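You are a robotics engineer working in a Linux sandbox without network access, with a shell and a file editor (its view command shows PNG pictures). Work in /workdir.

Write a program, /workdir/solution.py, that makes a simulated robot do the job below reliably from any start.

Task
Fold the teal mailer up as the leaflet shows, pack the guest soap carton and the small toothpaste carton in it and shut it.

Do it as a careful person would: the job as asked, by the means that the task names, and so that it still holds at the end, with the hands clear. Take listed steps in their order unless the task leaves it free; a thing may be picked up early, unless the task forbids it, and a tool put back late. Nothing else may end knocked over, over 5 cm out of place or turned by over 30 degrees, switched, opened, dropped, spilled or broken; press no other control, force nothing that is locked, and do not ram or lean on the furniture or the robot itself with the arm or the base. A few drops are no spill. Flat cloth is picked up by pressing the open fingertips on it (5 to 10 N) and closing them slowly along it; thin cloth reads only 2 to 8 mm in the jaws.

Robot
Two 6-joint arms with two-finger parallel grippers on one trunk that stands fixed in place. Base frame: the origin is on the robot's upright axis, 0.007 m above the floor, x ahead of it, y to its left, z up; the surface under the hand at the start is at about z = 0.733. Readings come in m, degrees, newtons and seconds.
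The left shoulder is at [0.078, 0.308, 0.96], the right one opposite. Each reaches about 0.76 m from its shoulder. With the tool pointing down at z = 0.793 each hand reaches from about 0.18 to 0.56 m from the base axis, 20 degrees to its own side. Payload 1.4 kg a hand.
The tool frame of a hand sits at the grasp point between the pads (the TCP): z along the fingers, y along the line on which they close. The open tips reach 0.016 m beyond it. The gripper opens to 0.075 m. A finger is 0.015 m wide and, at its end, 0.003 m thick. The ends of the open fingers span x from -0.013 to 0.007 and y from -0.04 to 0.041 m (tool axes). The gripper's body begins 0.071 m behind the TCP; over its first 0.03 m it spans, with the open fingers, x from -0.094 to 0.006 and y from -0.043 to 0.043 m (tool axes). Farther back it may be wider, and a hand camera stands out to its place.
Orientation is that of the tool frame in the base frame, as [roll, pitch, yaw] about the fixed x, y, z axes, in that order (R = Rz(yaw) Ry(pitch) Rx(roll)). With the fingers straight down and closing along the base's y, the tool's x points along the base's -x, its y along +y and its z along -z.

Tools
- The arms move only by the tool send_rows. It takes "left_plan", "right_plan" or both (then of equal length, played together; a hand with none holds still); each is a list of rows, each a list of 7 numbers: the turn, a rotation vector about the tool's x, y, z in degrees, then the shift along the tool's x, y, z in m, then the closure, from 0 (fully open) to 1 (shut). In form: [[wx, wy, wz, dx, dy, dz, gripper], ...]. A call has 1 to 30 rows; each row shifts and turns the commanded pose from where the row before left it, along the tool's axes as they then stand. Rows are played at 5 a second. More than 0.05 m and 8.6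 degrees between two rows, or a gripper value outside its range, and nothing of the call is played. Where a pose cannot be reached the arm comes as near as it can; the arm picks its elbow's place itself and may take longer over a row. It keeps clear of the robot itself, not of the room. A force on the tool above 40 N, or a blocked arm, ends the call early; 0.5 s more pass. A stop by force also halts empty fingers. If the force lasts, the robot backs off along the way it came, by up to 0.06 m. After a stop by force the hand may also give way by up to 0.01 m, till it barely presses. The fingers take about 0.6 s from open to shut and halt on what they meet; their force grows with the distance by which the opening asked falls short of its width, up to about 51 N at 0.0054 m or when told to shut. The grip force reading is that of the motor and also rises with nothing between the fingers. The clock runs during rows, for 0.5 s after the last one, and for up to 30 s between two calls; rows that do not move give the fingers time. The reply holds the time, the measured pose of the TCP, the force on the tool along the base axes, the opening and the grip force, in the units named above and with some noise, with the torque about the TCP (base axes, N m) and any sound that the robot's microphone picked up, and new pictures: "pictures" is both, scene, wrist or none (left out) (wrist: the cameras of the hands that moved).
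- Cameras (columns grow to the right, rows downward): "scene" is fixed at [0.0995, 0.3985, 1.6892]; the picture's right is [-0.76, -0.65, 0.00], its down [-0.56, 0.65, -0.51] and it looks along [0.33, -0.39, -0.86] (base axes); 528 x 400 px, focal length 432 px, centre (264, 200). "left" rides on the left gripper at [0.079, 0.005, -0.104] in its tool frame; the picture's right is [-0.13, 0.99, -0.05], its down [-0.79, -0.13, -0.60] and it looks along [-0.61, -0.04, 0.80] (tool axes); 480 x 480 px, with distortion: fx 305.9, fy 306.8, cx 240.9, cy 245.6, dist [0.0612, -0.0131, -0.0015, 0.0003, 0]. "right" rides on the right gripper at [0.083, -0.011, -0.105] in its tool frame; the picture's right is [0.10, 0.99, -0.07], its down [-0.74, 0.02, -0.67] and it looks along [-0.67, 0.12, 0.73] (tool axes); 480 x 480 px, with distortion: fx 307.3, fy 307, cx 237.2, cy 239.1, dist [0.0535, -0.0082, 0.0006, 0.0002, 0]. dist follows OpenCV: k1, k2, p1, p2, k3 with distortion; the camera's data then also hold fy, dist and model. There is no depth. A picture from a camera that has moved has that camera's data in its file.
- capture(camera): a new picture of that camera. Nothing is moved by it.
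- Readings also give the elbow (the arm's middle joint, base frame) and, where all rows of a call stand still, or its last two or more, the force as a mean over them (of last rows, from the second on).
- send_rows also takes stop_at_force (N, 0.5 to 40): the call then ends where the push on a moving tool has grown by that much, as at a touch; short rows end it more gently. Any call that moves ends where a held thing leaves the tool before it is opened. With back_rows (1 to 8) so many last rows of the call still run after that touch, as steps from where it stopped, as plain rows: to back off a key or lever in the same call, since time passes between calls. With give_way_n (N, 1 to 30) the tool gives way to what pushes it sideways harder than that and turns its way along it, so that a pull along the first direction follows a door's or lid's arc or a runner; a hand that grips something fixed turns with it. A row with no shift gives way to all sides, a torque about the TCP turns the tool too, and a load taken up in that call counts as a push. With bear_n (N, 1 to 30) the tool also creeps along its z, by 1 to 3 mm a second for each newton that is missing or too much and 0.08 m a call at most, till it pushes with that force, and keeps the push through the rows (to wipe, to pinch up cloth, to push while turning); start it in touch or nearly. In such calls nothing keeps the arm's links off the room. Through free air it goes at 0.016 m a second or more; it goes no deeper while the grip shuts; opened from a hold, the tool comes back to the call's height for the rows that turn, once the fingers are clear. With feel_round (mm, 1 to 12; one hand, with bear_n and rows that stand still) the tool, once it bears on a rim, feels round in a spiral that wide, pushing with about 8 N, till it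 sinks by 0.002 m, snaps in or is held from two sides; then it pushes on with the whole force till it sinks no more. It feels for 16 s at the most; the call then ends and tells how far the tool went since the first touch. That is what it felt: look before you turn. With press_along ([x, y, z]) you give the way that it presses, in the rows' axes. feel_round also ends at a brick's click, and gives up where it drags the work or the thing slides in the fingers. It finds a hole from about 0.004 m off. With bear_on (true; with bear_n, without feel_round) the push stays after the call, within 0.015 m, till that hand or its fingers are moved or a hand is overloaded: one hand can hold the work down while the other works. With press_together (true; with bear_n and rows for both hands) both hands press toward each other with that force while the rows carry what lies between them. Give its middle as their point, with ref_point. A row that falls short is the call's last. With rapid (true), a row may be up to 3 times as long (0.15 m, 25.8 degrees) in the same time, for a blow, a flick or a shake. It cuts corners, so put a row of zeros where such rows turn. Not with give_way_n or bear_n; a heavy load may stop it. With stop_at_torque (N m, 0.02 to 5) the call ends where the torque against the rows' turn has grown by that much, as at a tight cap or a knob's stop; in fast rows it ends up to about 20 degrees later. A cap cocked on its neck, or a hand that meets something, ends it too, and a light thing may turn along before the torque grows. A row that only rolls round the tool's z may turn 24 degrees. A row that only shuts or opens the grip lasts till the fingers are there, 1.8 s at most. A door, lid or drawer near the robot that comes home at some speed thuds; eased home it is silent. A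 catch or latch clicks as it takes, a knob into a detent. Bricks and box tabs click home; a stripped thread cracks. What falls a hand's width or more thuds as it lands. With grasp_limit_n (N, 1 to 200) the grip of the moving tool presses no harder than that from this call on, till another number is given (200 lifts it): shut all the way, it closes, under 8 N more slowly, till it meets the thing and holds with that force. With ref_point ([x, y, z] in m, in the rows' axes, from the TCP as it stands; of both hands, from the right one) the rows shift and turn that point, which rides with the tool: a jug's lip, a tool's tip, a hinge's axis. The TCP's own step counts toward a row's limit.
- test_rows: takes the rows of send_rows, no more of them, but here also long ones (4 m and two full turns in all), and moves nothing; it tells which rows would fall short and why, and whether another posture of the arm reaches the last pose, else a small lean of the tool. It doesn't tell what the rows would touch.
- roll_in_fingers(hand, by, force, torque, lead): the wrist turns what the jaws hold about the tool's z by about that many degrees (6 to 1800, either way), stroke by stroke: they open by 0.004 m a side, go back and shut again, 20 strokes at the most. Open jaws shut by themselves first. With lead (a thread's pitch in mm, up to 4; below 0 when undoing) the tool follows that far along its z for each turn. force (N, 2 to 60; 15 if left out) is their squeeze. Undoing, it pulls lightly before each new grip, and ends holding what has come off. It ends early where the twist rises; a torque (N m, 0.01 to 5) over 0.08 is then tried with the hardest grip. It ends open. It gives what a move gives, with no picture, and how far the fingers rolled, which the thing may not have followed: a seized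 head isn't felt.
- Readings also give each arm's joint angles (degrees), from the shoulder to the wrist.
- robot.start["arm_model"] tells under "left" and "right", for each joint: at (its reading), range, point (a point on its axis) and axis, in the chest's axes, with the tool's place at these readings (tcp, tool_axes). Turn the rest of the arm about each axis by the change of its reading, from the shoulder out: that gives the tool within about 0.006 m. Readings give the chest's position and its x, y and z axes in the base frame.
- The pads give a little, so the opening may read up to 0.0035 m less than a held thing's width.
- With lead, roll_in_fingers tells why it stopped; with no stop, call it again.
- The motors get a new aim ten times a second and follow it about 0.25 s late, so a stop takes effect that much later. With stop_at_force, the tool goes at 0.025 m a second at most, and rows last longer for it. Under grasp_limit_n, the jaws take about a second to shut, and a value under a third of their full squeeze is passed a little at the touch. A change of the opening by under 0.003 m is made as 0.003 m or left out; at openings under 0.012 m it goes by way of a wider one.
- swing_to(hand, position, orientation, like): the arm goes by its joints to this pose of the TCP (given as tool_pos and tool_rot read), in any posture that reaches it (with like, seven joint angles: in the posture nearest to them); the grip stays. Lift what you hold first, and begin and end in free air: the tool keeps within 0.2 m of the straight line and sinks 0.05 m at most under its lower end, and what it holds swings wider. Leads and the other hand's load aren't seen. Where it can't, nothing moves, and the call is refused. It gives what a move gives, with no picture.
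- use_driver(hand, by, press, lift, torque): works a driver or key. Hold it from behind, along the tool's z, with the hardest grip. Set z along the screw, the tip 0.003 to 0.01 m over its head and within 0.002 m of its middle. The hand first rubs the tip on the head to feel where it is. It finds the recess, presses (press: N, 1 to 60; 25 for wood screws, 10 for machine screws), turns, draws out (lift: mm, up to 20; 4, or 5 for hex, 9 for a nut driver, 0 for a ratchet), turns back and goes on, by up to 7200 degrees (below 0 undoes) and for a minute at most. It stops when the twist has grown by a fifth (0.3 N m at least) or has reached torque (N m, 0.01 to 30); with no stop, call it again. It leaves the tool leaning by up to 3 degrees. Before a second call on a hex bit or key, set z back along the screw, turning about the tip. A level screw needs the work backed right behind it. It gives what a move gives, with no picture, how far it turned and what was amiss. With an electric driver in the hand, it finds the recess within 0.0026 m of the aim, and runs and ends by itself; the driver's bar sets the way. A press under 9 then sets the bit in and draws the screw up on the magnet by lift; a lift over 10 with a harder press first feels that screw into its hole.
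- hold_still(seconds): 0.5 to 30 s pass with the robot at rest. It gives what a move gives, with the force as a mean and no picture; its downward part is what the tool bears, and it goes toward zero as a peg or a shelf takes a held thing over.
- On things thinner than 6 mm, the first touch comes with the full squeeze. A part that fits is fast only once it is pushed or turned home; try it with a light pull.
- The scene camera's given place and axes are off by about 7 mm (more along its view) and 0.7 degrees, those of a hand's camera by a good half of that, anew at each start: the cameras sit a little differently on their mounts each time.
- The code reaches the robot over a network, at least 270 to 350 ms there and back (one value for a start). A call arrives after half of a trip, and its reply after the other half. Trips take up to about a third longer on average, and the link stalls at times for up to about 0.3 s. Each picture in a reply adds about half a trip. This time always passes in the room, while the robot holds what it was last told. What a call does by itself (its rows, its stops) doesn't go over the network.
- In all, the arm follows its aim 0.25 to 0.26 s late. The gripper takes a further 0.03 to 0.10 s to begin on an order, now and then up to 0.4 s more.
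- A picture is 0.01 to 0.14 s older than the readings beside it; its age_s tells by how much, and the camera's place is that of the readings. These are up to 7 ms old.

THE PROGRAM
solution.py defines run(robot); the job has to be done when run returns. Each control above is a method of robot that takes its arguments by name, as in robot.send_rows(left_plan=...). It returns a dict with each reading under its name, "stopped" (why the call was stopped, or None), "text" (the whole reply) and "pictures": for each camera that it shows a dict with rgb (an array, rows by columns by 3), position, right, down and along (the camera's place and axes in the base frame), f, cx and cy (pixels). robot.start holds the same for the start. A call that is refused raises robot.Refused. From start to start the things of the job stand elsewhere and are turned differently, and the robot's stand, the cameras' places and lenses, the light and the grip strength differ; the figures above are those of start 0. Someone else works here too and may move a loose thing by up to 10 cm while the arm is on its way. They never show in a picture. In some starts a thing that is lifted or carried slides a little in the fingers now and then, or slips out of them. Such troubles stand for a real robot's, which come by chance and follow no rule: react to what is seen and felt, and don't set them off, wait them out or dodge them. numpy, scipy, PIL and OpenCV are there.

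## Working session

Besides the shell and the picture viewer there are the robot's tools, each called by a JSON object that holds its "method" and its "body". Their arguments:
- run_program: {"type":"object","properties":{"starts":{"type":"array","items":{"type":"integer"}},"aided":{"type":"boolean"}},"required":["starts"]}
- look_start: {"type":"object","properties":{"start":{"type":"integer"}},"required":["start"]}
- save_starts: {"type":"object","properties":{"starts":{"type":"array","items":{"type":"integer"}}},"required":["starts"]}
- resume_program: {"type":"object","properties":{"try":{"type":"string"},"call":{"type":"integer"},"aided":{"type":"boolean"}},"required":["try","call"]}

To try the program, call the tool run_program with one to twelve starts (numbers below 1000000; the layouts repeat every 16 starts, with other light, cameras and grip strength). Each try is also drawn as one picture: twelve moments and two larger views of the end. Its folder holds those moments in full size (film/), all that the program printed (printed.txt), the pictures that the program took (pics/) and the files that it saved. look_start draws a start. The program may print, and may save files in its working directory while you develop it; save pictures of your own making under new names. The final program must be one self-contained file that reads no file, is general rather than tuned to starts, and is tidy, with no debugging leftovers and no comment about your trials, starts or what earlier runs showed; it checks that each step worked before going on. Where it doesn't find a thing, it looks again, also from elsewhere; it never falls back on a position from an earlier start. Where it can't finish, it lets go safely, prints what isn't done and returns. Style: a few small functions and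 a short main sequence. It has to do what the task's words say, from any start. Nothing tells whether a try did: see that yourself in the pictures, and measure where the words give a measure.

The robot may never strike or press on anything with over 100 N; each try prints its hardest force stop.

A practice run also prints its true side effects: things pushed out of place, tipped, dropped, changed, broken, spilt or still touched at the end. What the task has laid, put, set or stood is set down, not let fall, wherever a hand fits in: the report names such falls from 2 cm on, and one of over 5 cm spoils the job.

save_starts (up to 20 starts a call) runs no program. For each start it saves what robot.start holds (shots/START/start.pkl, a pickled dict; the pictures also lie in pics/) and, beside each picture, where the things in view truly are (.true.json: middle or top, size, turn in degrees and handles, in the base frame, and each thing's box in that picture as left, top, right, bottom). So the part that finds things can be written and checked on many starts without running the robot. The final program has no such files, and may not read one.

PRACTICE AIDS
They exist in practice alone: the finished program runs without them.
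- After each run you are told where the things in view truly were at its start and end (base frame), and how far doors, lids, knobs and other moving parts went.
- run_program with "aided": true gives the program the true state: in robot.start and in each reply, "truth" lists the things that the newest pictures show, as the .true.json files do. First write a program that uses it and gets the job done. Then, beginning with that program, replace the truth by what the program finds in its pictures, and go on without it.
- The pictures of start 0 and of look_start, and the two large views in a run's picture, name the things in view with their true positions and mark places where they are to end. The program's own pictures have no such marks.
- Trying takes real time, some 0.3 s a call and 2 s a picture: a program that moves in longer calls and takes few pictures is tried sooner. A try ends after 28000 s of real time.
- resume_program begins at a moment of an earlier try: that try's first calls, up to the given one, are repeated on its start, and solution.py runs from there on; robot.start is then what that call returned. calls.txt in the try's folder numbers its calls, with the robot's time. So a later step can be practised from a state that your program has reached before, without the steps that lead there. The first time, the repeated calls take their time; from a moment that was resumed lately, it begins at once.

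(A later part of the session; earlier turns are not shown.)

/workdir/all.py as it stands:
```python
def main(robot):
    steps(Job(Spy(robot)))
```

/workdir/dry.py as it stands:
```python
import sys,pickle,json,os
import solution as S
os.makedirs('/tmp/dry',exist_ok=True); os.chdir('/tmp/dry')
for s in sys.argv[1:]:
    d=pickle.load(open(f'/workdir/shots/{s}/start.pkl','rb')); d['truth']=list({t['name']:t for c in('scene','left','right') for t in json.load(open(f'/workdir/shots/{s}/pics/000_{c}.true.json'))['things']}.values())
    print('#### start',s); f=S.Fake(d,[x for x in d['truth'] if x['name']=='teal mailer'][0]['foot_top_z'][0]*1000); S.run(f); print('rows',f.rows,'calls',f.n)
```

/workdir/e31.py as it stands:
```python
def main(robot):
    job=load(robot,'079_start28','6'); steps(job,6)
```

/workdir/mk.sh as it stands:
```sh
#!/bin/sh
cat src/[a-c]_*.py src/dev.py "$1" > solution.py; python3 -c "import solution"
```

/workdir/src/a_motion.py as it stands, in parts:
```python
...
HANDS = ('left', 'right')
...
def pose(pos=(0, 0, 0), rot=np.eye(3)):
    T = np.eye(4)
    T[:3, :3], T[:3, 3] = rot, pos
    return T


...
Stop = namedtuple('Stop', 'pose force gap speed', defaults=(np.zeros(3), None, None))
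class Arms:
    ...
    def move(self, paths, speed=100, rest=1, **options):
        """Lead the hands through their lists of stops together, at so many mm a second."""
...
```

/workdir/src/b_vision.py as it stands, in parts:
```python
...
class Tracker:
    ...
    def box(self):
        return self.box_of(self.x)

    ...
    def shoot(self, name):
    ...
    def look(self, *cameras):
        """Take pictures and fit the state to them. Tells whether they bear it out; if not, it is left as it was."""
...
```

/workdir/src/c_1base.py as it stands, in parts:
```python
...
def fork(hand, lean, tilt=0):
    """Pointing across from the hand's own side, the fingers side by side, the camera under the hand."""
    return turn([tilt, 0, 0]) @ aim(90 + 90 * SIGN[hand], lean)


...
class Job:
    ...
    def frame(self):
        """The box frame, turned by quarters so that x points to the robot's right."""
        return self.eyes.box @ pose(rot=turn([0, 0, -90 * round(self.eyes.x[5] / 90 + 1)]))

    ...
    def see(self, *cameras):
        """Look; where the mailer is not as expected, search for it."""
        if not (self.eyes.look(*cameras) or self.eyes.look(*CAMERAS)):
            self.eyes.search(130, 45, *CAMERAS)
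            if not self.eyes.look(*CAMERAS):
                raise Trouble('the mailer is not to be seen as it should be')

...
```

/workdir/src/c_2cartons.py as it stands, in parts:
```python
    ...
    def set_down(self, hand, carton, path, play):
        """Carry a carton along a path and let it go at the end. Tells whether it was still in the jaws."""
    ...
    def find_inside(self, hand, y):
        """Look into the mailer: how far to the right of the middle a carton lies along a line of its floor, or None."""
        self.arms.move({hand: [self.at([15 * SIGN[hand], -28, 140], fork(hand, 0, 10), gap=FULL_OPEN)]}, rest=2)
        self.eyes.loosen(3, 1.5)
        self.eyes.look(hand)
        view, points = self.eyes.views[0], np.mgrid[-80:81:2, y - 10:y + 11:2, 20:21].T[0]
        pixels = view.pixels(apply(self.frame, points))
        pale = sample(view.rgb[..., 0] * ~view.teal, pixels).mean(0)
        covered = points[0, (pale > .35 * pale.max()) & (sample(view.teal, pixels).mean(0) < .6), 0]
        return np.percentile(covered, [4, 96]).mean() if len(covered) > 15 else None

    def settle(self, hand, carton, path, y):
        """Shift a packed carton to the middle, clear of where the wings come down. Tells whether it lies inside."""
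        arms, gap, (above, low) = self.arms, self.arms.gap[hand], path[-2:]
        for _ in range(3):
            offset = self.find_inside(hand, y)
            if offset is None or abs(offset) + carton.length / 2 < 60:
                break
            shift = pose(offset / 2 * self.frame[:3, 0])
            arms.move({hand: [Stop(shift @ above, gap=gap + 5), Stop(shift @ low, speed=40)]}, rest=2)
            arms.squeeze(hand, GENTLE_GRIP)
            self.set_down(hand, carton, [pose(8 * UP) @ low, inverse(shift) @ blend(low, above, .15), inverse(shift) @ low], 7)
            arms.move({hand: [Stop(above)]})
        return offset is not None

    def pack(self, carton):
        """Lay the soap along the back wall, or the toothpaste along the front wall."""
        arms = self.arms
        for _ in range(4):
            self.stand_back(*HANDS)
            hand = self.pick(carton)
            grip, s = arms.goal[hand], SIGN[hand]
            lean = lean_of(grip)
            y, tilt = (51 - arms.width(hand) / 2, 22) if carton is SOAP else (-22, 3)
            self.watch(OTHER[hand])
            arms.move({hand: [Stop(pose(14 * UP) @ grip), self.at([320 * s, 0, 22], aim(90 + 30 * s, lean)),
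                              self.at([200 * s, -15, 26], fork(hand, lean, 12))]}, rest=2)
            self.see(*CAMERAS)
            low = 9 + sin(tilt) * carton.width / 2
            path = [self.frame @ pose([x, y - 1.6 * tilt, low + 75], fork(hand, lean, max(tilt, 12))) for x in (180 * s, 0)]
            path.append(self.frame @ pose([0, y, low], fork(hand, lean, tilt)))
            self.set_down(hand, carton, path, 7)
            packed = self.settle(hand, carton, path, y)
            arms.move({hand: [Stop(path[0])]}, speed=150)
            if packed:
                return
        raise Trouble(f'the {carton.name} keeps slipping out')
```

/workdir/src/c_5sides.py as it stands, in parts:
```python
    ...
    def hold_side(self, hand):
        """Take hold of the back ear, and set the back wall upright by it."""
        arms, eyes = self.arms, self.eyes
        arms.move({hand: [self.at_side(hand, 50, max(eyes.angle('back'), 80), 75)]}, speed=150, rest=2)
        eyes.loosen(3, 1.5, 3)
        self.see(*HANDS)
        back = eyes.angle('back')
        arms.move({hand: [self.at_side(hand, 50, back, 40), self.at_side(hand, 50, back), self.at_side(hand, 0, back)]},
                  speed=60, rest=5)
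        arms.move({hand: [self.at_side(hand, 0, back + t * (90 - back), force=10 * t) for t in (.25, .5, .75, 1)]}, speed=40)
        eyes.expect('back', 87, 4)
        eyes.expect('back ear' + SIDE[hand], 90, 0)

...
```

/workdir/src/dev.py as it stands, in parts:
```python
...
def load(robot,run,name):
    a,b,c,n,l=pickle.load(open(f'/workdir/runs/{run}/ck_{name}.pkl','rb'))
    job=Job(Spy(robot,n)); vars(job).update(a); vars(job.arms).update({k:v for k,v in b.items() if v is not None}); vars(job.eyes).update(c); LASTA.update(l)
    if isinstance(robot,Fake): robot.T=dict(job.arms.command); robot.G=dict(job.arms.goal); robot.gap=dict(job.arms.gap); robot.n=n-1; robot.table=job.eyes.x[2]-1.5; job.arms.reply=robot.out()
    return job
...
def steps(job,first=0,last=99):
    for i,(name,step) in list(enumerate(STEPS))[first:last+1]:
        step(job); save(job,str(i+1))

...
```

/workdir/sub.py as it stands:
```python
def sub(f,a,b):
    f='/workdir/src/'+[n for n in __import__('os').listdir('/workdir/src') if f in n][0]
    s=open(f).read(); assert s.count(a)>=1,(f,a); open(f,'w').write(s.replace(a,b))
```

```bash
cd /workdir && cut -c1-200 runs/080_start28/trace.txt | head -90
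```

```text
346 stand_back l-387,-116,189 F0,0,1 w58 r394,-79,189 F-0,1,2 w60 X=427 Y=-11 Z=737 bearL=90 bearR=90 fearL=90 fearR=90 innerL=98 outerL=90 outerR=90 px=450 py=-444 pyaw=90 pz=745 sx=478 sy=399 syaw=8
347 pick l-436,30,76 F1,0,-0 w74
348 pick l-436,30,76 F1,0,-0 w74
350 pick l-415,17,4 F-0,-0,1 w74 back=89
351 pick l-415,17,2 F-0,-1,2 w49 sx=475
352 watch r191,-55,116 F1,-1,3 w60 front=89
353 pack l-344,3,18 F0,0,1 w49 sx=456 sy=329 syaw=-2 sz=758
354 pack l-201,-19,23 F-0,0,1 w49 stilt=11 sx=424 sy=190 syaw=-94 sz=764
355 pack l-201,-18,23 F0,-0,1 w49
356 see innerR=98
359 set_down l-180,-12,92 F-0,1,-0 w49 stilt=21 sy=169 sz=831
360 set_down l-1,-13,90 F-0,0,1 w49 sx=413 sy=-8 sz=829
361 set_down l-0,25,21 F-0,0,1 w49 Y=-12 sx=450 sy=-13 sz=761
362 set_down l2,30,22 F-0,-0,1 w56 X=432 stilt=0 sx=456 sz=748
363 set_down l-1,-11,92 F-0,0,0 w56
364 find_inside l-18,-28,141 F0,0,-1 w75
366 pack l-183,-13,92 F1,-0,2 w75
367 stand_back l-387,-114,190 F0,0,-1 w75 r396,-78,189 F-0,0,1 w60
368 stand_back l-385,-116,190 F-0,0,-1 w75 r396,-80,189 F-0,0,1 w60
369 pick r423,42,76 F-0,0,1 w75
370 pick r423,42,76 F-0,0,1 w75
372 pick r448,47,76 F-1,0,0 w75
374 pick r452,47,4 F-1,0,1 w75
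375 pick r451,46,2 F-0,-0,3 w27 px=444
376 watch l-186,-70,118 F0,0,0 w60
377 pack r350,8,19 F-0,0,3 w27 px=402 py=-357 pyaw=179 pz=747
378 pack r201,-19,24 F-0,-0,1 w27 ptilt=11 px=397 py=-218 pyaw=-93 pz=753
379 pack r201,-19,24 F-0,-0,1 w27
383 set_down r180,-27,85 F-0,-0,-0 w27 px=391 py=-200 pz=815
384 set_down r2,-26,88 F-0,-0,-2 w27 X=446 Y=42 px=407 py=-24 sx=467 sy=35 syaw=-104 topR=82 yaw=-105
385 set_down r-4,-16,40 F-0,2,-11 w28 X=442 Y=33 ptilt=51 px=413 py=-20 pyaw=-97 pz=785 sx=463 sy=27 syaw=-102 yaw=-103
386 set_down r-2,-17,20 F-0,1,-5 w34 X=439 px=409 pyaw=-101 sx=461
387 set_down r0,-29,82 F-0,0,-1 w34 X=432 px=403 py=-22 sx=455
388 find_inside r15,-28,143 F0,0,-0 w75
390 pack r183,-30,83 F-0,-0,2 w75
391 watch l-191,-71,118 F0,0,0 w60 r190,-52,121 F-0,0,-0 w61
395 carry l-36,-59,99 F0,0,-0 w51
397 carry l-89,-51,35 F0,-0,1 w51
398 carry l-88,-51,34 F-0,-0,2 w3 ptilt=49 px=401
399 carry l-37,-61,37 F0,0,1 w3 X=428 Y=-8 Z=739 px=410 py=-66 pyaw=-89 sx=452 sy=-9 syaw=-90 yaw=-91
400 carry l-36,-61,38 F0,1,-1 w30 Z=737 pyaw=-91
401 carry l-36,-60,98 F-0,0,1 w30
402 watch l-192,-59,122 F2,2,-4 w60 r191,-61,117 F0,-0,1 w61
406 hold_lid l-166,56,113 F0,1,0 w60
407 hold_lid l-65,54,110 F-0,1,1 w2
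408 break_flap r128,56,197 F1,0,1 w49
409 break_flap r49,55,196 F2,-1,1 w2
410 break_flap r52,33,180 F1,-1,0 w2 Y=-12 flap=72 px=407 py=-69 sx=450 sy=-13
411 break_flap r52,33,180 F1,-1,0 w2
412 break_flap r106,40,193 F-1,0,0 w30 flap=38
413 fold_flap r8,67,214 F1,0,2 w63
414 fold_flap r6,43,149 F1,1,-2 w43 flap=133
415 fold_flap r152,51,212 F-0,0,0 w62 Y=-10 flap=73
416 fold_wing r162,56,111 F-0,0,0 w0
417 fold_wing r160,80,112 F-0,1,0 w0
418 fold_wing r122,74,109 F1,0,1 w0
419 fold_wing r122,46,109 F0,-0,1 w0 pyaw=-93 wingR=11
420 fold_wing r119,31,109 F-1,-2,0 w0 X=424 px=404 py=-67 sx=447 wingR=28 yaw=-93
421 fold_wing r109,17,106 F-1,-1,1 w6 wingR=57
422 fold_wing r96,30,109 F-1,0,0 w36 wingR=76
423 fold_wing r83,52,110 F-2,1,0 w70 X=425 Y=-8 px=406 sx=449 sy=-10 wingR=94
424 fold_wing r67,50,108 F-1,1,1 w62 X=428 Y=-6 px=408 py=-64 sx=451 sy=-8 wingR=115
425 fold_wing r55,47,107 F-1,1,1 w40 X=430 px=411 sx=453 wingR=134
426 fold_wing r55,52,106 F-1,1,1 w5 px=409 wingR=172
427 fold_lid l-166,58,111 F2,1,-1 w40 X=431 Y=0 py=-57 sx=455 sy=-3 syaw=-92
428 fold_wing l-166,58,111 F2,1,-1 w0
429 fold_wing l-162,81,112 F0,0,0 w0
430 fold_wing l-123,76,109 F0,1,0 w0
431 fold_wing l-124,49,110 F1,0,0 w0 X=428 Y=3 px=407 py=-55 sx=451 sy=1 wingL=18
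432 fold_wing l-122,34,110 F2,-2,-1 w0 X=423 px=403 sx=446 syaw=-90 wingL=32
433 fold_wing l-111,20,108 F3,0,-1 w5 wingL=65
434 fold_wing l-97,31,110 F3,2,-0 w36 Y=4 wingL=89
435 fold_wing l-82,51,111 F2,1,-0 w70 X=424 py=-53 sx=448 wingL=114
436 fold_wing l-65,50,110 F1,1,0 w62 X=426 syaw=-92 wingL=134
437 fold_wing l-57,51,109 F1,1,-0 w40 X=428 px=406 pyaw=-95 sx=452 wingL=150 yaw=-95
438 fold_wing l-55,51,109 F2,1,-0 w7 Y=1 flap=71 px=408 py=-56 pyaw=-93 sy=-1 wingL=172 yaw=-93
439 break_lid l-52,35,109 F3,2,-0 w7 r53,37,106 F-1,1,1 w5 X=424 Y=-2 back=91 lid=11 px=403 py=-61 sx=447 sy=-4 syaw=-90
440 break_lid l-52,24,105 F4,3,-0 w7 r53,27,102 F-1,1,1 w5 lid=26
441 break_lid l-52,15,95 F3,3,-1 w7 r54,20,93 F-1,1,1 w5 X=427 Y=-4 lid=42 px=405 sx=450 sy=-6
442 break_lid l-52,9,86 F4,3,-1 w7 r54,14,86 F-2,0,-0 w5 lid=56 ptilt=44 px=403 py=-56 pz=782
443 break_lid l-53,19,98 F4,3,-2 w7 r55,24,95 F-2,0,-1 w5 X=431 lid=43 ptilt=46 px=405 py=-58 sx=454
444 break_lid l-53,28,106 F3,2,-2 w7 r55,31,103 F-1,-0,-0 w5 lid=30 pz=784
445 break_lid l-124,26,101 F2,1,-0 w60 r122,22,100 F-1,-0,0 w60 lid=26 ptilt=43 px=401 py=-54 pyaw=-95 pz=782 wingL=103 wingR=103
446 watch l-189,-62,122 F1,2,-3 w60 r192,-61,121 F0,-1,2 w60
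450 tuck l-87,-27,65 F1,1,-6 w0 r4,-4,173 F1,0,1 w75
451 tuck l-88,-27,62 F1,1,-13 w0 r4,-4,173 F1,0,2 w75
452 tuck r4,-7,147 F1,1,1 w75 flap=75 lid=30
453 tuck r7,-3,131 F0,1,0 w71 flap=97
454 tuck r7,-11,112 F1,1,1 w63 flap=107 lid=42 wingR=114
455 tuck r7,-16,104 F-0,2,-2 w52 flap=115 lid=49 px=399 wingR=122
```

```bash
cd /workdir && for d in runs/079_start*; do echo $d; grep -E "set_down" $d/trace.txt | tail -5 | head -3 | cut -c1-170; done
```

```text
runs/079_start16
373 set_down r178,-27,84 F0,0,-0 w26 px=420 py=-187 pz=822
374 set_down r-1,-30,83 F0,0,0 w26 px=410 py=-8
375 set_down r2,-22,8 F-0,-1,2 w26 ptilt=3 px=419 py=-11 pz=747
runs/079_start17
339 set_down r178,-26,86 F0,1,-2 w29 px=414 py=-173 pz=833
340 set_down r-4,-28,84 F0,1,-2 w29 px=412 py=6 pz=829
341 set_down r0,-22,23 F-1,1,-7 w29 back=89 ptilt=3 px=419 py=2 pz=770
runs/079_start20
55 set_down l-498,-21,15 F-0,0,1 w49 sx=499 sy=316 syaw=1
56 set_down l-575,-62,15 F-0,0,2 w49 sx=466 sy=395 syaw=-89
57 set_down l-575,-63,1 F0,-0,3 w49 sz=755
runs/079_start21
354 set_down r180,-29,83 F0,-0,1 w29 px=389 py=-192 pz=839
355 set_down r-1,-33,81 F0,-0,1 w29 px=386 py=-12 pyaw=91 pz=835
356 set_down r-2,-21,13 F0,-0,-0 w29 X=419 ptilt=4 px=399 py=-10 pz=768 sx=444
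runs/079_start23
358 set_down r181,-26,87 F-0,-0,-0 w26 px=401 py=-201 pz=834
359 set_down r-1,-28,85 F0,0,-0 w26 px=388 py=-21 pyaw=-86 pz=830
360 set_down r2,-20,12 F-0,-0,1 w26 X=417 ptilt=3 px=397 py=-23 pz=758
runs/079_start24
371 set_down r180,-29,85 F0,0,-0 w26 px=394 py=-190 pz=840
372 set_down r0,-30,85 F0,0,1 w26 px=384 py=-12
373 set_down r2,-21,12 F-0,-0,1 w26 X=414 ptilt=3 px=393 pz=767 sx=440
runs/079_start25
346 set_down r179,-28,84 F0,-1,1 w30 px=382 py=-182 pz=828
347 set_down r-3,-32,83 F1,0,0 w30 px=375 py=-1 pz=826
348 set_down r-2,-21,21 F0,1,-4 w30 ptilt=4 px=386 pz=765
runs/079_start26
60 set_down r324,-111,19 F0,-0,0 w29 px=426 py=-395 pyaw=180
61 set_down r344,-76,14 F0,-0,2 w29 px=469 py=-403 pyaw=-90 pz=752
62 set_down r343,-76,2 F1,0,-0 w29 pz=741
runs/079_start27
361 set_down r180,-25,85 F-0,-0,1 w26 px=374 py=-188 pz=841
362 set_down r1,-28,83 F-0,-1,2 w26 px=378 py=-10 pz=838
363 set_down r1,-20,9 F-0,-0,1 w26 ptilt=3 px=387 pz=765
runs/079_start28
382 set_down r179,-29,85 F0,-0,-0 w27 px=387 py=-204 pz=816
383 set_down r-1,-25,86 F-0,-0,-2 w27 X=444 Y=37 lid=-0 ptilt=13 px=407 py=-26 sx=465 sy=31 syaw=-104 yaw=-105
384 set_down r-5,-16,38 F-0,1,-10 w28 Y=34 ptilt=54 px=413 py=-22 pyaw=-97 pz=786 sy=28
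runs/079_start29
49 set_down l-321,52,13 F0,-1,2 w46 stilt=0 sx=492 sy=257 syaw=-180 sz=747
50 set_down l-482,3,17 F-0,-0,1 w46 sx=454 sy=413 syaw=95 sz=751
51 set_down l-483,3,11 F0,1,-2 w46 sz=746
runs/079_start31
377 set_down r178,-27,85 F0,1,-2 w26 px=397 py=-175 pz=835
378 set_down r-2,-31,84 F0,0,0 w26 px=399 py=5 pz=833
379 set_down r2,-21,10 F-0,-0,1 w26 back=89 ptilt=3 px=409 py=2 pz=760
```

```bash
cd /workdir
python3 - <<'E'
from sub import sub
sub('2cartons', """        self.eyes.look(hand)
        view, points = self.eyes.views[0], np.mgrid""", """        self.see(*HANDS)
        view, points = self.eyes.shoot(hand), np.mgrid""")
sub('2cartons', """        arms, gap, (above, low) = self.arms, self.arms.gap[hand], path[-2:]
        for _ in range(3):
            offset = self.find_inside(hand, y)
            if offset is None or abs(offset) + carton.length / 2 < 60:
                break
            shift = pose(offset / 2 * self.frame[:3, 0])
""", """        arms, gap = self.arms, self.arms.gap[hand]
        for _ in range(3):
            offset = self.find_inside(hand, path[-1, 1, 3])
            if offset is None or abs(offset) + carton.length / 2 < 60:
                break
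            (above, low), shift = self.frame @ path[1:], pose(offset / 2 * self.frame[:3, 0])
""")
sub('2cartons', "def settle(self, hand, carton, path, y):", "def settle(self, hand, carton, path):")
sub('2cartons', """            path = [self.frame @ pose([x, y - 1.6 * tilt, low + 75], fork(hand, lean, max(tilt, 12))) for x in (180 * s, 0)]
            path.append(self.frame @ pose([0, y, low], fork(hand, lean, tilt)))
            self.set_down(hand, carton, path, 7)
            packed = self.settle(hand, carton, path, y)
            arms.move({hand: [Stop(path[0])]}, speed=150)
""", """            path = np.array([*(pose([x, y - 1.9 * tilt, low + 88], fork(hand, lean, max(tilt, 12))) for x in (180 * s, 0)),
                             pose([0, y, low], fork(hand, lean, tilt))])
            self.set_down(hand, carton, list(self.frame @ path), 7)
            packed = self.settle(hand, carton, path)
            arms.move({hand: [Stop(self.frame @ path[0])]}, speed=150)
""")
E
./mk.sh all.py && python3 dry.py 12 2>&1 | grep -v "^==" | cut -c1-200 | tail -40
```

```text
#### start 12
  !! call 56 fold r body/lid  -12 @1; r body/flap  -12 @1; r cyl/flap  -6 @1; r motor/flap  -6 @1
  !! call 58 fold_walls r fing/lid  -9 @11; r cyl/flap  -20 @11
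  !! call 59 fold_walls r fing/flap  -9 @14
  !! call 62 carry r fing/wing+  -9 @4; r body/wing+  -13 @4
  !! call 77 hold_front l fing/front  -4 @10
  !! call 110 hold_front r fing/front  -4 @10
  !! call 143 hold_side l fing/back ear-  -1 @8; arms motor-motor -1 @8
  !! call 154 fold r fing/inner+  -1 @3
  !! call 160 fold_side r body/inner+  -10 @4
  !! call 161 fold_side arms motor-motor -2 @4
  !! call 162 fold_side r cyl/inner+  -1 @2
  !! call 164 seat_tabs r fing/front ear+  -3 @4; r fing/outer+  -6 @4; r fing/top+  -6 @4; r fing/inner+  -7 @4
  !! call 165 seat_tabs r fing/back ear+  -1 @0; r cyl/inner+  -9 @0
  !! call 169 hold_side r fing/outer+  -3 @12; r fing/top+  -3 @7; r fing/inner+  -3 @12
  !! call 180 fold l fing/inner-  -1 @3
  !! call 186 fold_side l body/inner-  -10 @4
  !! call 187 fold_side arms motor-motor -2 @4
  !! call 188 fold_side l cyl/inner-  -1 @2
  !! call 190 seat_tabs l fing/outer-  -6 @4; l fing/top-  -6 @4; l fing/inner-  -7 @4; l fing/front ear-  -3 @4
  !! call 191 seat_tabs l fing/back ear-  -1 @0; l cyl/inner-  -9 @0
  !! call 208 set_down l motor/flap  -10 @13
  !! call 234 set_down r motor/flap  -1 @12
  !! call 239 settle r motor/flap  -2 @17
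  !! call 255 break_flap r fing/flap  -1 @0
  !! call 259 fold_flap r body/flap  -10 @15
  !! call 267 fold_wing r fing/wing+  -2 @2
  !! call 270 fold_wing r body/wing+  -1 @1
  !! call 271 fold_wing r fing/wing+  -2 @12; r fing/lid  -2 @12
  !! call 279 fold_wing l fing/wing-  -2 @1
  !! call 282 fold_wing l body/wing-  -1 @1
  !! call 283 fold_wing l fing/wing-  -2 @0; l fing/lid  -2 @0
  !! call 297 tuck r fing/flap  -4 @5
rows 2608 calls 312
```

```bash
cd /workdir && ./mk.sh e31.py && python3 -c "import solution"
```

```text
(no output)
```

{"method": "resume_program", "body": {"try": "079_start28", "call": 345, "aided": true}}

```text
start 28: the program ran to its end; ended at 1015 s after 130 calls; force stops 0; side effects: none; picture: runs/081_start28/film.png
truly, at the start (base frame, m): teal mailer middle [0.437, -0.099, 0.737], turned -102.0 degrees; guest soap carton middle [0.53, 0.239, 0.745], turned 87.0 degrees; teal mailer inside top [0.441, -0.099, 0.738], turned -102.0 degrees; small toothpaste carton middle [0.558, -0.36, 0.745], turned -51.0 degrees; teal mailer left front ear middle [0.376, 0.032, 0.737], turned to -0.0 degrees (shut 90.0, open 0.0); teal mailer front wall middle [0.351, -0.08, 0.737], turned to 0.0 degrees (shut 90.0, open 0.0); teal mailer left outer wall middle [0.462, 0.024, 0.737], turned to -0.0 degrees (shut 90.0, open 0.0); teal mailer left wall top middle [0.47, 0.058, 0.737], turned to 0.0 degrees (shut 90.0, open 0.0); teal mailer left inner wall middle [0.477, 0.091, 0.737], turned to 0.0 degrees (shut 90.0, open 0.0); teal mailer right inner wall middle [0.397, -0.289, 0.737], turned to 0.0 degrees (shut 90.0, open 0.0); teal mailer right front ear middle [0.328, -0.193, 0.737], turned to -0.0 degrees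 (shut 90.0, open 0.0); teal mailer right wall top middle [0.404, -0.255, 0.737], turned to 0.0 degrees (shut 90.0, open 0.0); teal mailer left back ear middle [0.545, -0.004, 0.737], turned to 0.0 degrees (shut 90.0, open 0.0); teal mailer back wall middle [0.523, -0.117, 0.737], turned to -0.0 degrees (shut 90.0, open 0.0); teal mailer right outer wall middle [0.411, -0.221, 0.737], turned to -0.0 degrees (shut 90.0, open 0.0)
truly, at the end (base frame, m): teal mailer middle [0.423, -0.006, 0.737], turned -93.0 degrees; teal mailer right wall top middle [0.418, -0.096, 0.801], turned to 82.3 degrees (shut 90.0, open 0.0); teal mailer left wall top middle [0.428, 0.085, 0.8], turned to 82.9 degrees (shut 90.0, open 0.0); teal mailer right outer wall middle [0.418, -0.099, 0.769], turned to 89.6 degrees (shut 90.0, open 0.0); teal mailer left outer wall middle [0.428, 0.088, 0.769], turned to 89.6 degrees (shut 90.0, open 0.0); teal mailer lid middle [0.424, -0.006, 0.798], turned to 91.5 degrees (shut 90.0, open 0.0); teal mailer front wall middle [0.367, -0.002, 0.768], turned to 89.4 degrees (shut 90.0, open 0.0)
truly, parts that move: teal mailer left front ear turns from 90 (shut) to 0 (open) degrees: -0 at the start, -0 to 89.5 on the way, 89.5 at the end; teal mailer front wall turns from 90 (shut) to 0 (open) degrees: 0 at the start, 0 to 89.5 on the way, 89.4 at the end; teal mailer left outer wall turns from 90 (shut) to 0 (open) degrees: -0 at the start, -0 to 89.6 on the way, 89.6 at the end; teal mailer left wall top turns from 90 (shut) to 0 (open) degrees: 0 at the start, 0 to 82.9 on the way, 82.9 at the end; teal mailer left inner wall turns from 90 (shut) to 0 (open) degrees: 0 at the start, 0 to 98.2 on the way, 96.4 at the end; teal mailer right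 inner wall turns from 90 (shut) to 0 (open) degrees: 0 at the start, 0 to 97.7 on the way, 97 at the end; teal mailer right front ear turns from 90 (shut) to 0 (open) degrees: -0 at the start, -0 to 89.5 on the way, 89.5 at the end; teal mailer right wall top turns from 90 (shut) to 0 (open) degrees: 0 at the start, 0 to 82.3 on the way, 82.3 at the end
```

```bash
cd /workdir && cat runs/081_start28/log.txt | cut -c1-220 | head -70; grep -E "set_down|is_flush|press_lid" runs/081_start28/trace.txt | cut -c1-170; ls runs/081_start28/pics | tail -6
```

```text
[349] soap 1.18[-20  14]1
[358] look s47/47 l14/17 r120/140 [419  -1 -92] err[-8 10  2] 
[366] look l62/73 r101/114 [422   0 -93] err[-10  13   2] 
[367] inside -3.552713678800501e-15 [-1. 25. 11.] [428.  55.   8.]
== ck 7 call 368
[373] tooth 0.68[0 4]0
[375] tooth 0.69[ 0 -4]0
[384] look s103/106 l142/155 r13/13 [423  -3 -94] err[-8 10  2] 
[392] look l122/143 r37/47 [420  -2 -91] err[-7  9  2] 
[393] inside 15.0 [ 1. 30. 11.] [ 15. -19.  11.]
[404] look l97/118 r46/55 [415  -1 -89] err[-6  9  1] 
[405] inside 1.0 [-0. 30. 11.] [  0. -23.  11.]
== ck 8 call 406
[410] look s66/67 l124/149 r150/170 [415  -1 -89] err[-6  9  1] 
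[454] look s59/64 l174/185 r148/163 [421   5 -92] err[-7 11  1] back=90/91 lid=25/25 flap=72/70 wingR=102/104 wingL=104/103
require flap 72 51/56
require wing+ 102 27/31 wing- 104 32/34
== ck 9 call 454
proud [np.float64(1.0), np.float64(0.0)] 91.5
== ck 10 call 475
359 set_down l-179,-18,106 F-0,0,0 w49 stilt=21 sx=418 sy=169 sz=844
360 set_down l-0,-20,104 F-0,1,-0 w49 sx=406 sy=-8
361 set_down l-1,25,20 F0,0,1 w49 sx=450 sy=-12 syaw=-95 sz=760
362 set_down l3,31,23 F-0,-0,1 w56 X=432 Y=-13 stilt=0 sx=456 sy=-14 sz=748
363 set_down l-1,-18,103 F0,0,-0 w56
385 set_down r179,-29,98 F0,0,-1 w27 px=384 py=-205 pz=842
386 set_down r-1,-31,95 F0,0,-0 w27 px=398 py=-26 pz=837
387 set_down r-2,-19,9 F0,-1,1 w27 ptilt=4 px=410 pz=751
388 set_down r-3,-19,9 F0,-1,1 w34 X=429 Y=-11 ptilt=0 pz=748 sx=459 syaw=-93
389 set_down r0,-30,94 F0,0,-0 w34 X=427 px=408 sx=457 yaw=-92
396 set_down r-2,-21,19 F0,-0,-1 w27 px=410 py=-20
397 set_down r-9,-26,23 F0,0,-1 w27 px=403 py=-12 pz=751
398 set_down r-8,-25,19 F0,1,-3 w27 pz=749
399 set_down r-9,-25,20 F0,1,-3 w34 X=425 py=-10 pyaw=-92 sx=455 syaw=-91
400 set_down r-3,-27,19 F-1,0,-0 w34 X=423 px=400 sx=453 yaw=-90
468 press_lid r3,-37,97 F0,0,1 w0
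469 press_lid r4,-36,63 F-0,0,-9 w0 flap=88 lid=92
470 press_lid r4,-36,63 F-0,0,-9 w0
471 press_lid r2,-35,106 F1,-0,2 w0
472 is_flush l-148,-41,109 F1,0,-0 w60 r146,-42,108 F1,-1,2 w11
473 is_flush l-118,-40,93 F1,-0,0 w72 r116,-42,92 F1,-0,1 w75
502_right.json
502_right.png
523_left.json
523_left.png
524_right.json
524_right.png
```

```bash
cd /workdir && python3 - <<'E'
import cv2, numpy as np
a=[cv2.imread(f'runs/081_start28/pics/{n}.png')[::-1,::-1] for n in('523_left','524_right')]
cv2.imwrite('v/a.png',np.hstack(a))
E
cat > e31.py <<'E'
def main(robot):
    job=load(robot,'079_start28','9'); steps(job,9)
E
./mk.sh e31.py
```

```text
(no output)
```

View /workdir/v/a.png

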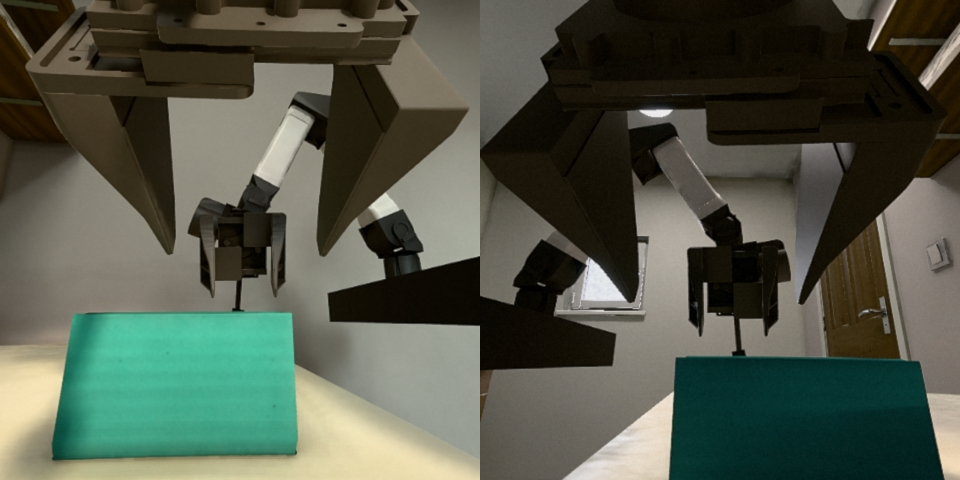

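{"method": "resume_program", "body": {"try": "079_start28", "call": 445, "aided": true}}

```text
start 28: the program ran to its end; ended at 1011 s after 24 calls; force stops 0; side effects: gift box on the floor; picture: runs/082_start28/film.png
truly, at the start (base frame, m): teal mailer middle [0.437, -0.099, 0.737], turned -102.0 degrees; guest soap carton middle [0.53, 0.239, 0.745], turned 87.0 degrees; teal mailer inside top [0.441, -0.099, 0.738], turned -102.0 degrees; small toothpaste carton middle [0.558, -0.36, 0.745], turned -51.0 degrees; teal mailer left front ear middle [0.376, 0.032, 0.737], turned to -0.0 degrees (shut 90.0, open 0.0); teal mailer front wall middle [0.351, -0.08, 0.737], turned to 0.0 degrees (shut 90.0, open 0.0); teal mailer left outer wall middle [0.462, 0.024, 0.737], turned to -0.0 degrees (shut 90.0, open 0.0); teal mailer left wall top middle [0.47, 0.058, 0.737], turned to 0.0 degrees (shut 90.0, open 0.0); teal mailer left inner wall middle [0.477, 0.091, 0.737], turned to 0.0 degrees (shut 90.0, open 0.0); teal mailer right inner wall middle [0.397, -0.289, 0.737], turned to 0.0 degrees (shut 90.0, open 0.0); teal mailer right front ear middle [0.328, -0.193, 0.737], turned to -0.0 degrees (shut 90.0, open 0.0); teal mailer right wall top middle [0.404, -0.255, 0.737], turned to 0.0 degrees (shut 90.0, open 0.0); teal mailer left back ear middle [0.545, -0.004, 0.737], turned to 0.0 degrees (shut 90.0, open 0.0); teal mailer back wall middle [0.523, -0.117, 0.737], turned to -0.0 degrees (shut 90.0, open 0.0); teal mailer right outer wall middle [0.411, -0.221, 0.737], turned to -0.0 degrees (shut 90.0, open 0.0)
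truly, at the end (base frame, m): 
truly, parts that move: teal mailer left front ear turns from 90 (shut) to 0 (open) degrees: -0 at the start, -0 to -0 on the way, -0 at the end; teal mailer front wall turns from 90 (shut) to 0 (open) degrees: 0 at the start, 0 to 90.6 on the way, 90.4 at the end; teal mailer left outer wall turns from 90 (shut) to 0 (open) degrees: -0 at the start, -0 to 90.1 on the way, 89.6 at the end; teal mailer left wall top turns from 90 (shut) to 0 (open) degrees: 0 at the start, 0 to 94.9 on the way, 93.7 at the end; teal mailer left inner wall turns from 90 (shut) to 0 (open) degrees: 0 at the start, 0 to 98.2 on the way, 85.7 at the end; teal mailer right inner wall turns from 90 (shut) to 0 (open) degrees: 0 at the start, 0 to 97.7 on the way, 86.2 at the end; teal mailer right front ear turns from 90 (shut) to 0 (open) degrees: -0 at the start, -0 to -0 on the way, -0 at the end; teal mailer right wall top turns from 90 (shut) to 0 (open) degrees: 0 at the start, 0 to 93.8 on the way, 93.1 at the end
```

```bash
cd /workdir && cat runs/082_start28/log.txt | cut -c1-220 | head -70; cut -c1-200 runs/082_start28/trace.txt; echo; ./trc 079_start28 9 40 | cut -c1-200
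```

```text
   [450] TEXT ['stopped in row 6 (right hand): the held thing left the tool; the commanded pose is now the measured one']
   [452] TEXT ['stopped in row 6 (right hand): the held thing left the tool; the commanded pose is now the measured one']
   [455] TEXT ['stopped in row 2 (right hand): the held thing left the tool; the commanded pose is now the measured one']
   [467] TEXT ['heard: thud, thud, thud, thud']
proud [np.float64(0.0), np.float64(0.0)] None
== ck 10 call 469
446 tuck l-87,-26,63 F1,1,-5 w0 r3,-2,176 F1,0,2 w75 X=441 Z=737 back=90 bearL=90 flap=34 front=90 innerL=98 innerR=86 lid=24 outerL=90 outerR=90 px=403 py=-20 pyaw=-99 pz=748 sx=456 sy=-4 syaw=-95 sz
447 tuck l-88,-26,60 F1,1,-13 w0 r3,-2,176 F1,0,2 w75 topL=82
448 tuck r5,-6,147 F1,1,1 w75
449 tuck r6,5,133 F1,0,1 w70 flap=38 lid=19
450 tuck r6,9,131 F-1,-0,-3 w63 flap=44 lid=18
451 tuck l-87,-26,57 F-1,0,-12 w0 r5,8,129 F-1,-0,-2 w63 innerL=86 topL=95
452 tuck r6,10,122 F-2,0,-4 w54 flap=58 lid=21 topL=94
453 tuck l-89,-25,59 F1,0,-13 w0 r5,8,120 F-2,0,-4 w54
454 tuck r5,1,111 F-3,1,-6 w54 flap=57 lid=31
455 tuck r5,2,106 F-3,1,-7 w52 flap=61 lid=34
456 tuck l-87,-25,59 F-0,0,-13 w0 r4,-2,103 F-3,1,-7 w53
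457 tuck r4,5,105 F-3,-0,-9 w52 Y=1 back=87 flap=63 lid=33 py=-18 yaw=-96
458 tuck r3,1,100 F-3,-2,-8 w64 back=88 lid=30
459 tuck l-190,-59,119 F-1,-1,3 w60 bearR=90 pyaw=-101 sy=-2 wingL=96
460 tuck r-2,3,102 F-3,-3,-9 w68 X=443 Y=5 lid=26 py=-13 sy=1 syaw=-97
461 tuck r5,-34,128 F-0,-1,-2 w74 X=413 Y=3 back=91 flap=30 lid=24 px=372 py=-16 pyaw=-99 sx=424 sy=-2
462 press_lid r0,-30,102 F-0,-1,-0 w33 X=449 Y=116 Z=808 flap=24 lid=44 ptilt=77 px=434 py=109 pyaw=175 pz=817 stilt=77 sx=444 sy=100 syaw=175 sz=777 tilt=77 yaw=172
463 press_lid r8,-29,59 F-0,-1,-7 w33 X=454 Y=128 Z=805 back=90 flap=40 lid=39 ptilt=90 px=439 py=118 pz=812 stilt=90 sx=451 sy=118 sz=772 tilt=90 yaw=174
464 press_lid r9,-28,58 F-0,-1,-7 w33
465 press_lid r1,-28,107 F-0,-1,0 w33 Y=135 Z=802 flap=20 lid=30 ptilt=66 py=130 pz=814 stilt=66 sx=448 sy=114 sz=776 tilt=66
466 is_flush l-148,-39,106 F-1,-1,3 w63 r147,-56,108 F-2,3,-2 w33 X=249 Y=-44 flap=32 ptilt=62 px=247 py=-83 pyaw=-105 pz=807 stilt=62 sx=276 sy=-56 syaw=-105 sz=792 tilt=62 yaw=-96
467 is_flush l-118,-41,89 F-1,-2,2 w75 r116,-45,92 F-0,1,0 w75 X=229 Y=-296 Z=-3 ptilt=0 px=205 py=-309 pyaw=-44 pz=8 stilt=0 sx=240 sy=-261 syaw=-53 sz=8 tilt=0 yaw=-53

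446 tuck l-87,-26,64 F1,1,-6 w0 r2,-2,176 F1,0,2 w73
447 tuck l-88,-26,62 F1,1,-14 w0 r2,-2,176 F1,0,2 w73
448 tuck r3,-5,149 F1,1,1 w73 flap=76 lid=29
449 tuck r7,-2,131 F1,1,0 w73 flap=91 lid=38
450 tuck r7,-12,111 F0,2,0 w62 flap=102 lid=48
451 tuck r9,-17,100 F0,2,-1 w52 flap=112 lid=55
452 tuck r8,-22,88 F-1,2,-2 w52 lid=63
453 tuck r7,-24,80 F-1,2,-3 w52 flap=114 lid=68 sy=-6 topL=82
454 tuck r8,-25,74 F0,0,-2 w51 flap=111 lid=75
455 tuck r7,-25,74 F0,-2,-2 w62 flap=99
456 tuck l-190,-60,122 F1,1,-1 w60 lid=78
457 tuck r7,-28,74 F0,-1,-3 w67 lid=80
458 tuck r7,-40,126 F0,0,1 w74 flap=98 sx=460
459 press_lid r3,-38,99 F0,0,1 w0
460 press_lid r3,-38,79 F-3,1,-14 w0 wingR=106
461 press_lid r4,-38,78 F-3,1,-14 w0 lid=82 wingR=108
462 press_lid r3,-34,109 F0,0,0 w0 py=-31
463 watch l-178,-74,122 F1,2,-3 w60 r201,-45,122 F0,0,0 w60
469 press_lid r-6,-39,79 F-1,1,-3 w0 Y=-3 py=-28 sy=-4
470 press_lid r-4,-39,76 F0,1,-10 w0 flap=96 lid=83 py=-25 wingR=115
471 press_lid r-4,-39,75 F0,1,-10 w0 ptilt=2 wingR=116
472 press_lid r-5,-41,110 F1,1,1 w0 ptilt=0 py=-23
473 watch l-183,-72,120 F1,1,-1 w60 r197,-50,122 F0,0,0 w60
```

View /workdir/runs/082_start28/film.png

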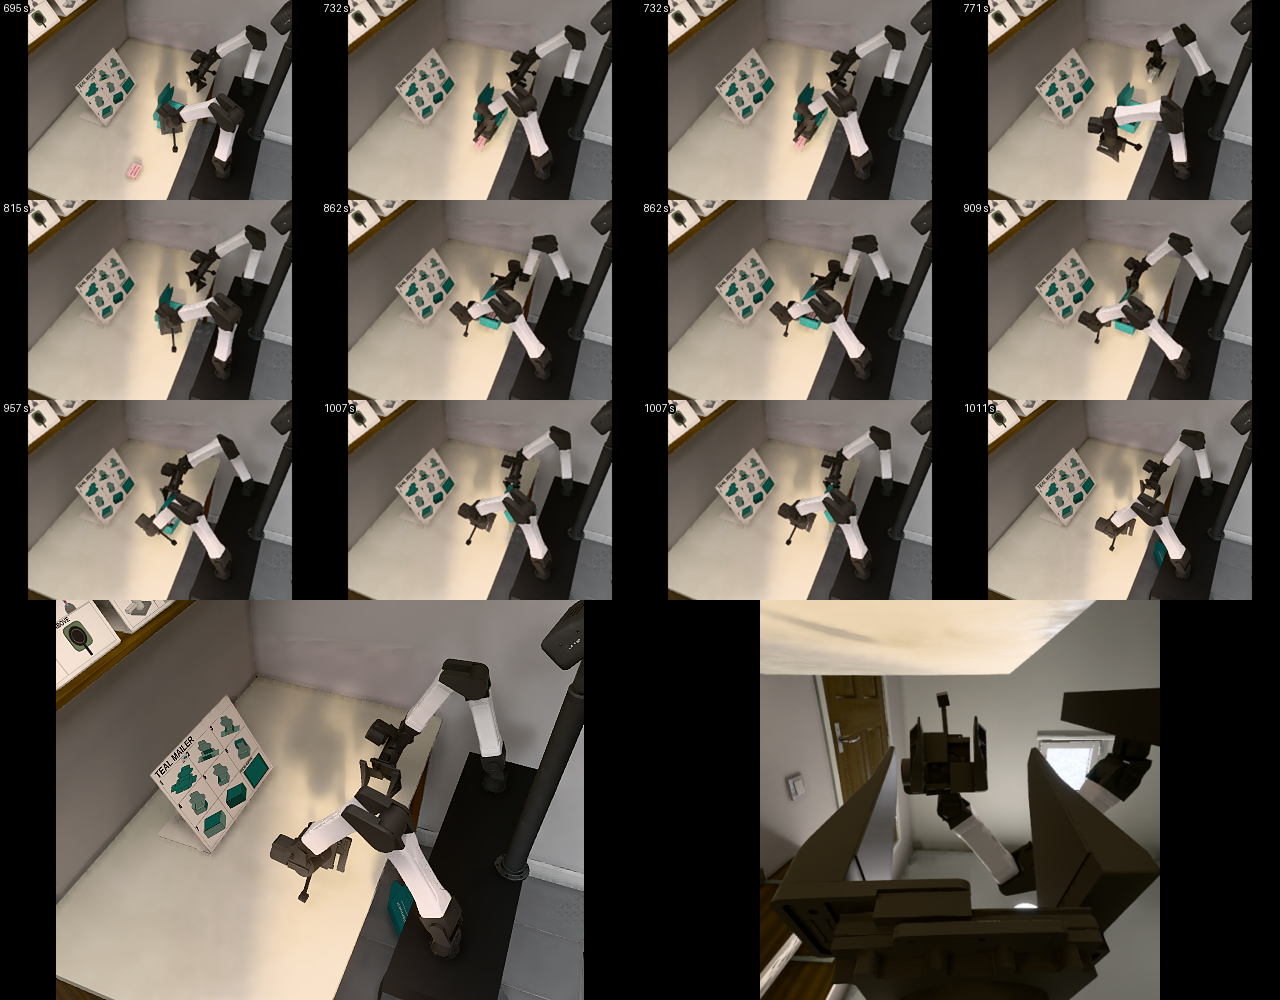

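```bash
cd /workdir
for d in runs/079_start{17,21,23,24,25,27,31} runs/081_start28; do echo $d; grep -E " tuck r" $d/trace.txt | tail -7 | cut -c1-60 | tr '\n' '|'; echo; done
```

```text
runs/079_start17
397 tuck r4,-10,114 F-2,3,-5 w52 back=88 flap=115 innerL=90 |398 tuck r4,-18,99 F-2,3,-5 w52 lid=56|399 tuck r4,-21,89 F-2,3,-5 w52 lid=63|400 tuck r3,-25,76 F0,1,-3 w51 X=454 Y=11 back=90 flap=102 i|401 tuck r3,-27,75 F0,-1,-3 w62 flap=98 lid=80 wingL=103|403 tuck r5,-30,70 F0,-1,-3 w65 flap=92 lid=88|404 tuck r7,-38,126 F-1,-0,-1 w72|
runs/079_start21
412 tuck r7,-16,103 F0,2,-1 w53 flap=113 lid=51|413 tuck r6,-21,90 F0,1,-1 w53 innerL=94 lid=59 topL=86|414 tuck r6,-23,84 F-0,2,-4 w52 flap=115 lid=63|415 tuck r7,-26,75 F1,-0,-2 w52 flap=108 lid=74|416 tuck r7,-25,74 F1,-3,-1 w63 flap=101 topL=86|418 tuck r9,-31,67 F1,-2,-1 w67 flap=92 lid=87|419 tuck r7,-44,124 F1,-0,2 w74|
runs/079_start23
416 tuck r9,-18,102 F-1,3,-3 w52 flap=111 lid=53|417 tuck r8,-23,90 F-1,3,-3 w52 lid=62 wingL=95|418 tuck r8,-26,82 F-1,2,-4 w52 lid=68 wingL=97|419 tuck r8,-25,76 F-0,0,-3 w50 lid=74 wingL=101|420 tuck r8,-26,76 F-1,-1,-4 w62 flap=100 wingL=103|422 tuck r9,-28,71 F-0,-2,-2 w67 flap=96 lid=84|423 tuck r9,-42,126 F-1,-0,-1 w73|
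runs/079_start24
429 tuck r8,-18,103 F-1,3,-3 w54 flap=111 innerL=94 lid=51|430 tuck r7,-23,91 F-1,2,-3 w54 lid=58 topL=85|431 tuck r7,-24,84 F-1,2,-5 w51 flap=115 lid=63|432 tuck r7,-25,75 F-0,1,-4 w50 flap=113 lid=73|433 tuck r8,-25,75 F-0,-1,-4 w63 flap=102 topL=86|435 tuck r9,-32,68 F-0,-1,-2 w67 X=402 flap=94 lid=85 px=382|436 tuck r9,-43,126 F-1,0,-1 w74 sx=427|
runs/079_start25
404 tuck r7,-17,100 F1,1,0 w53 flap=114 lid=51|405 tuck r6,-22,88 F1,0,0 w53 lid=60|406 tuck r6,-26,77 F1,-1,0 w52 flap=112 lid=68 topL=88|407 tuck r7,-26,72 F1,-1,-1 w51 flap=110 lid=75|408 tuck r7,-25,72 F1,-3,-1 w62 flap=101|410 tuck r7,-29,68 F1,-2,-1 w68 X=395 flap=93 lid=85 px=374 |411 tuck r7,-43,123 F0,-0,1 w72 X=392 px=371 sx=417|
runs/079_start27
419 tuck r9,-15,101 F-0,2,-2 w52 flap=114 lid=53|420 tuck r8,-20,89 F0,1,-2 w52 lid=61 topL=83|421 tuck r8,-21,81 F0,0,-2 w52 X=412 flap=112 innerL=94 lid=|422 tuck r9,-24,73 F1,-1,-2 w50 flap=108 lid=76|423 tuck r9,-22,73 F0,-3,-1 w62 flap=100|425 tuck r9,-26,69 F0,-2,-2 w65 X=407 flap=94 lid=85 px=387 |426 tuck r8,-40,126 F-0,-0,-0 w72|
runs/079_start31
435 tuck r9,-19,102 F-1,3,-3 w54 flap=105 lid=56 topL=85|436 tuck r9,-25,89 F-2,3,-4 w54 lid=63|437 tuck r9,-26,81 F-1,3,-5 w50 flap=110 lid=68|438 tuck r8,-23,80 F-1,1,-5 w51 flap=115|440 tuck r8,-25,73 F0,-2,-2 w63 flap=100 lid=75|442 tuck r9,-30,68 F1,-2,-1 w67 flap=94 lid=86|443 tuck r8,-41,124 F-0,-0,0 w72|
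runs/081_start28
460 tuck r8,-19,98 F0,2,-0 w53 flap=111 lid=57 topL=82|461 tuck r8,-23,86 F0,1,-0 w53 lid=65|462 tuck r8,-25,76 F1,-0,-0 w52 flap=113 lid=71 topR=82|463 tuck r8,-26,72 F1,-1,-1 w51 flap=112 lid=78|464 tuck r7,-25,73 F1,-3,-1 w62 flap=101 innerL=96 topL=83|466 tuck r7,-25,70 F1,-3,-1 w66 flap=94 lid=84|467 tuck r7,-43,124 F0,-0,1 w72 X=423 px=398 sx=452 sy=-7|
```

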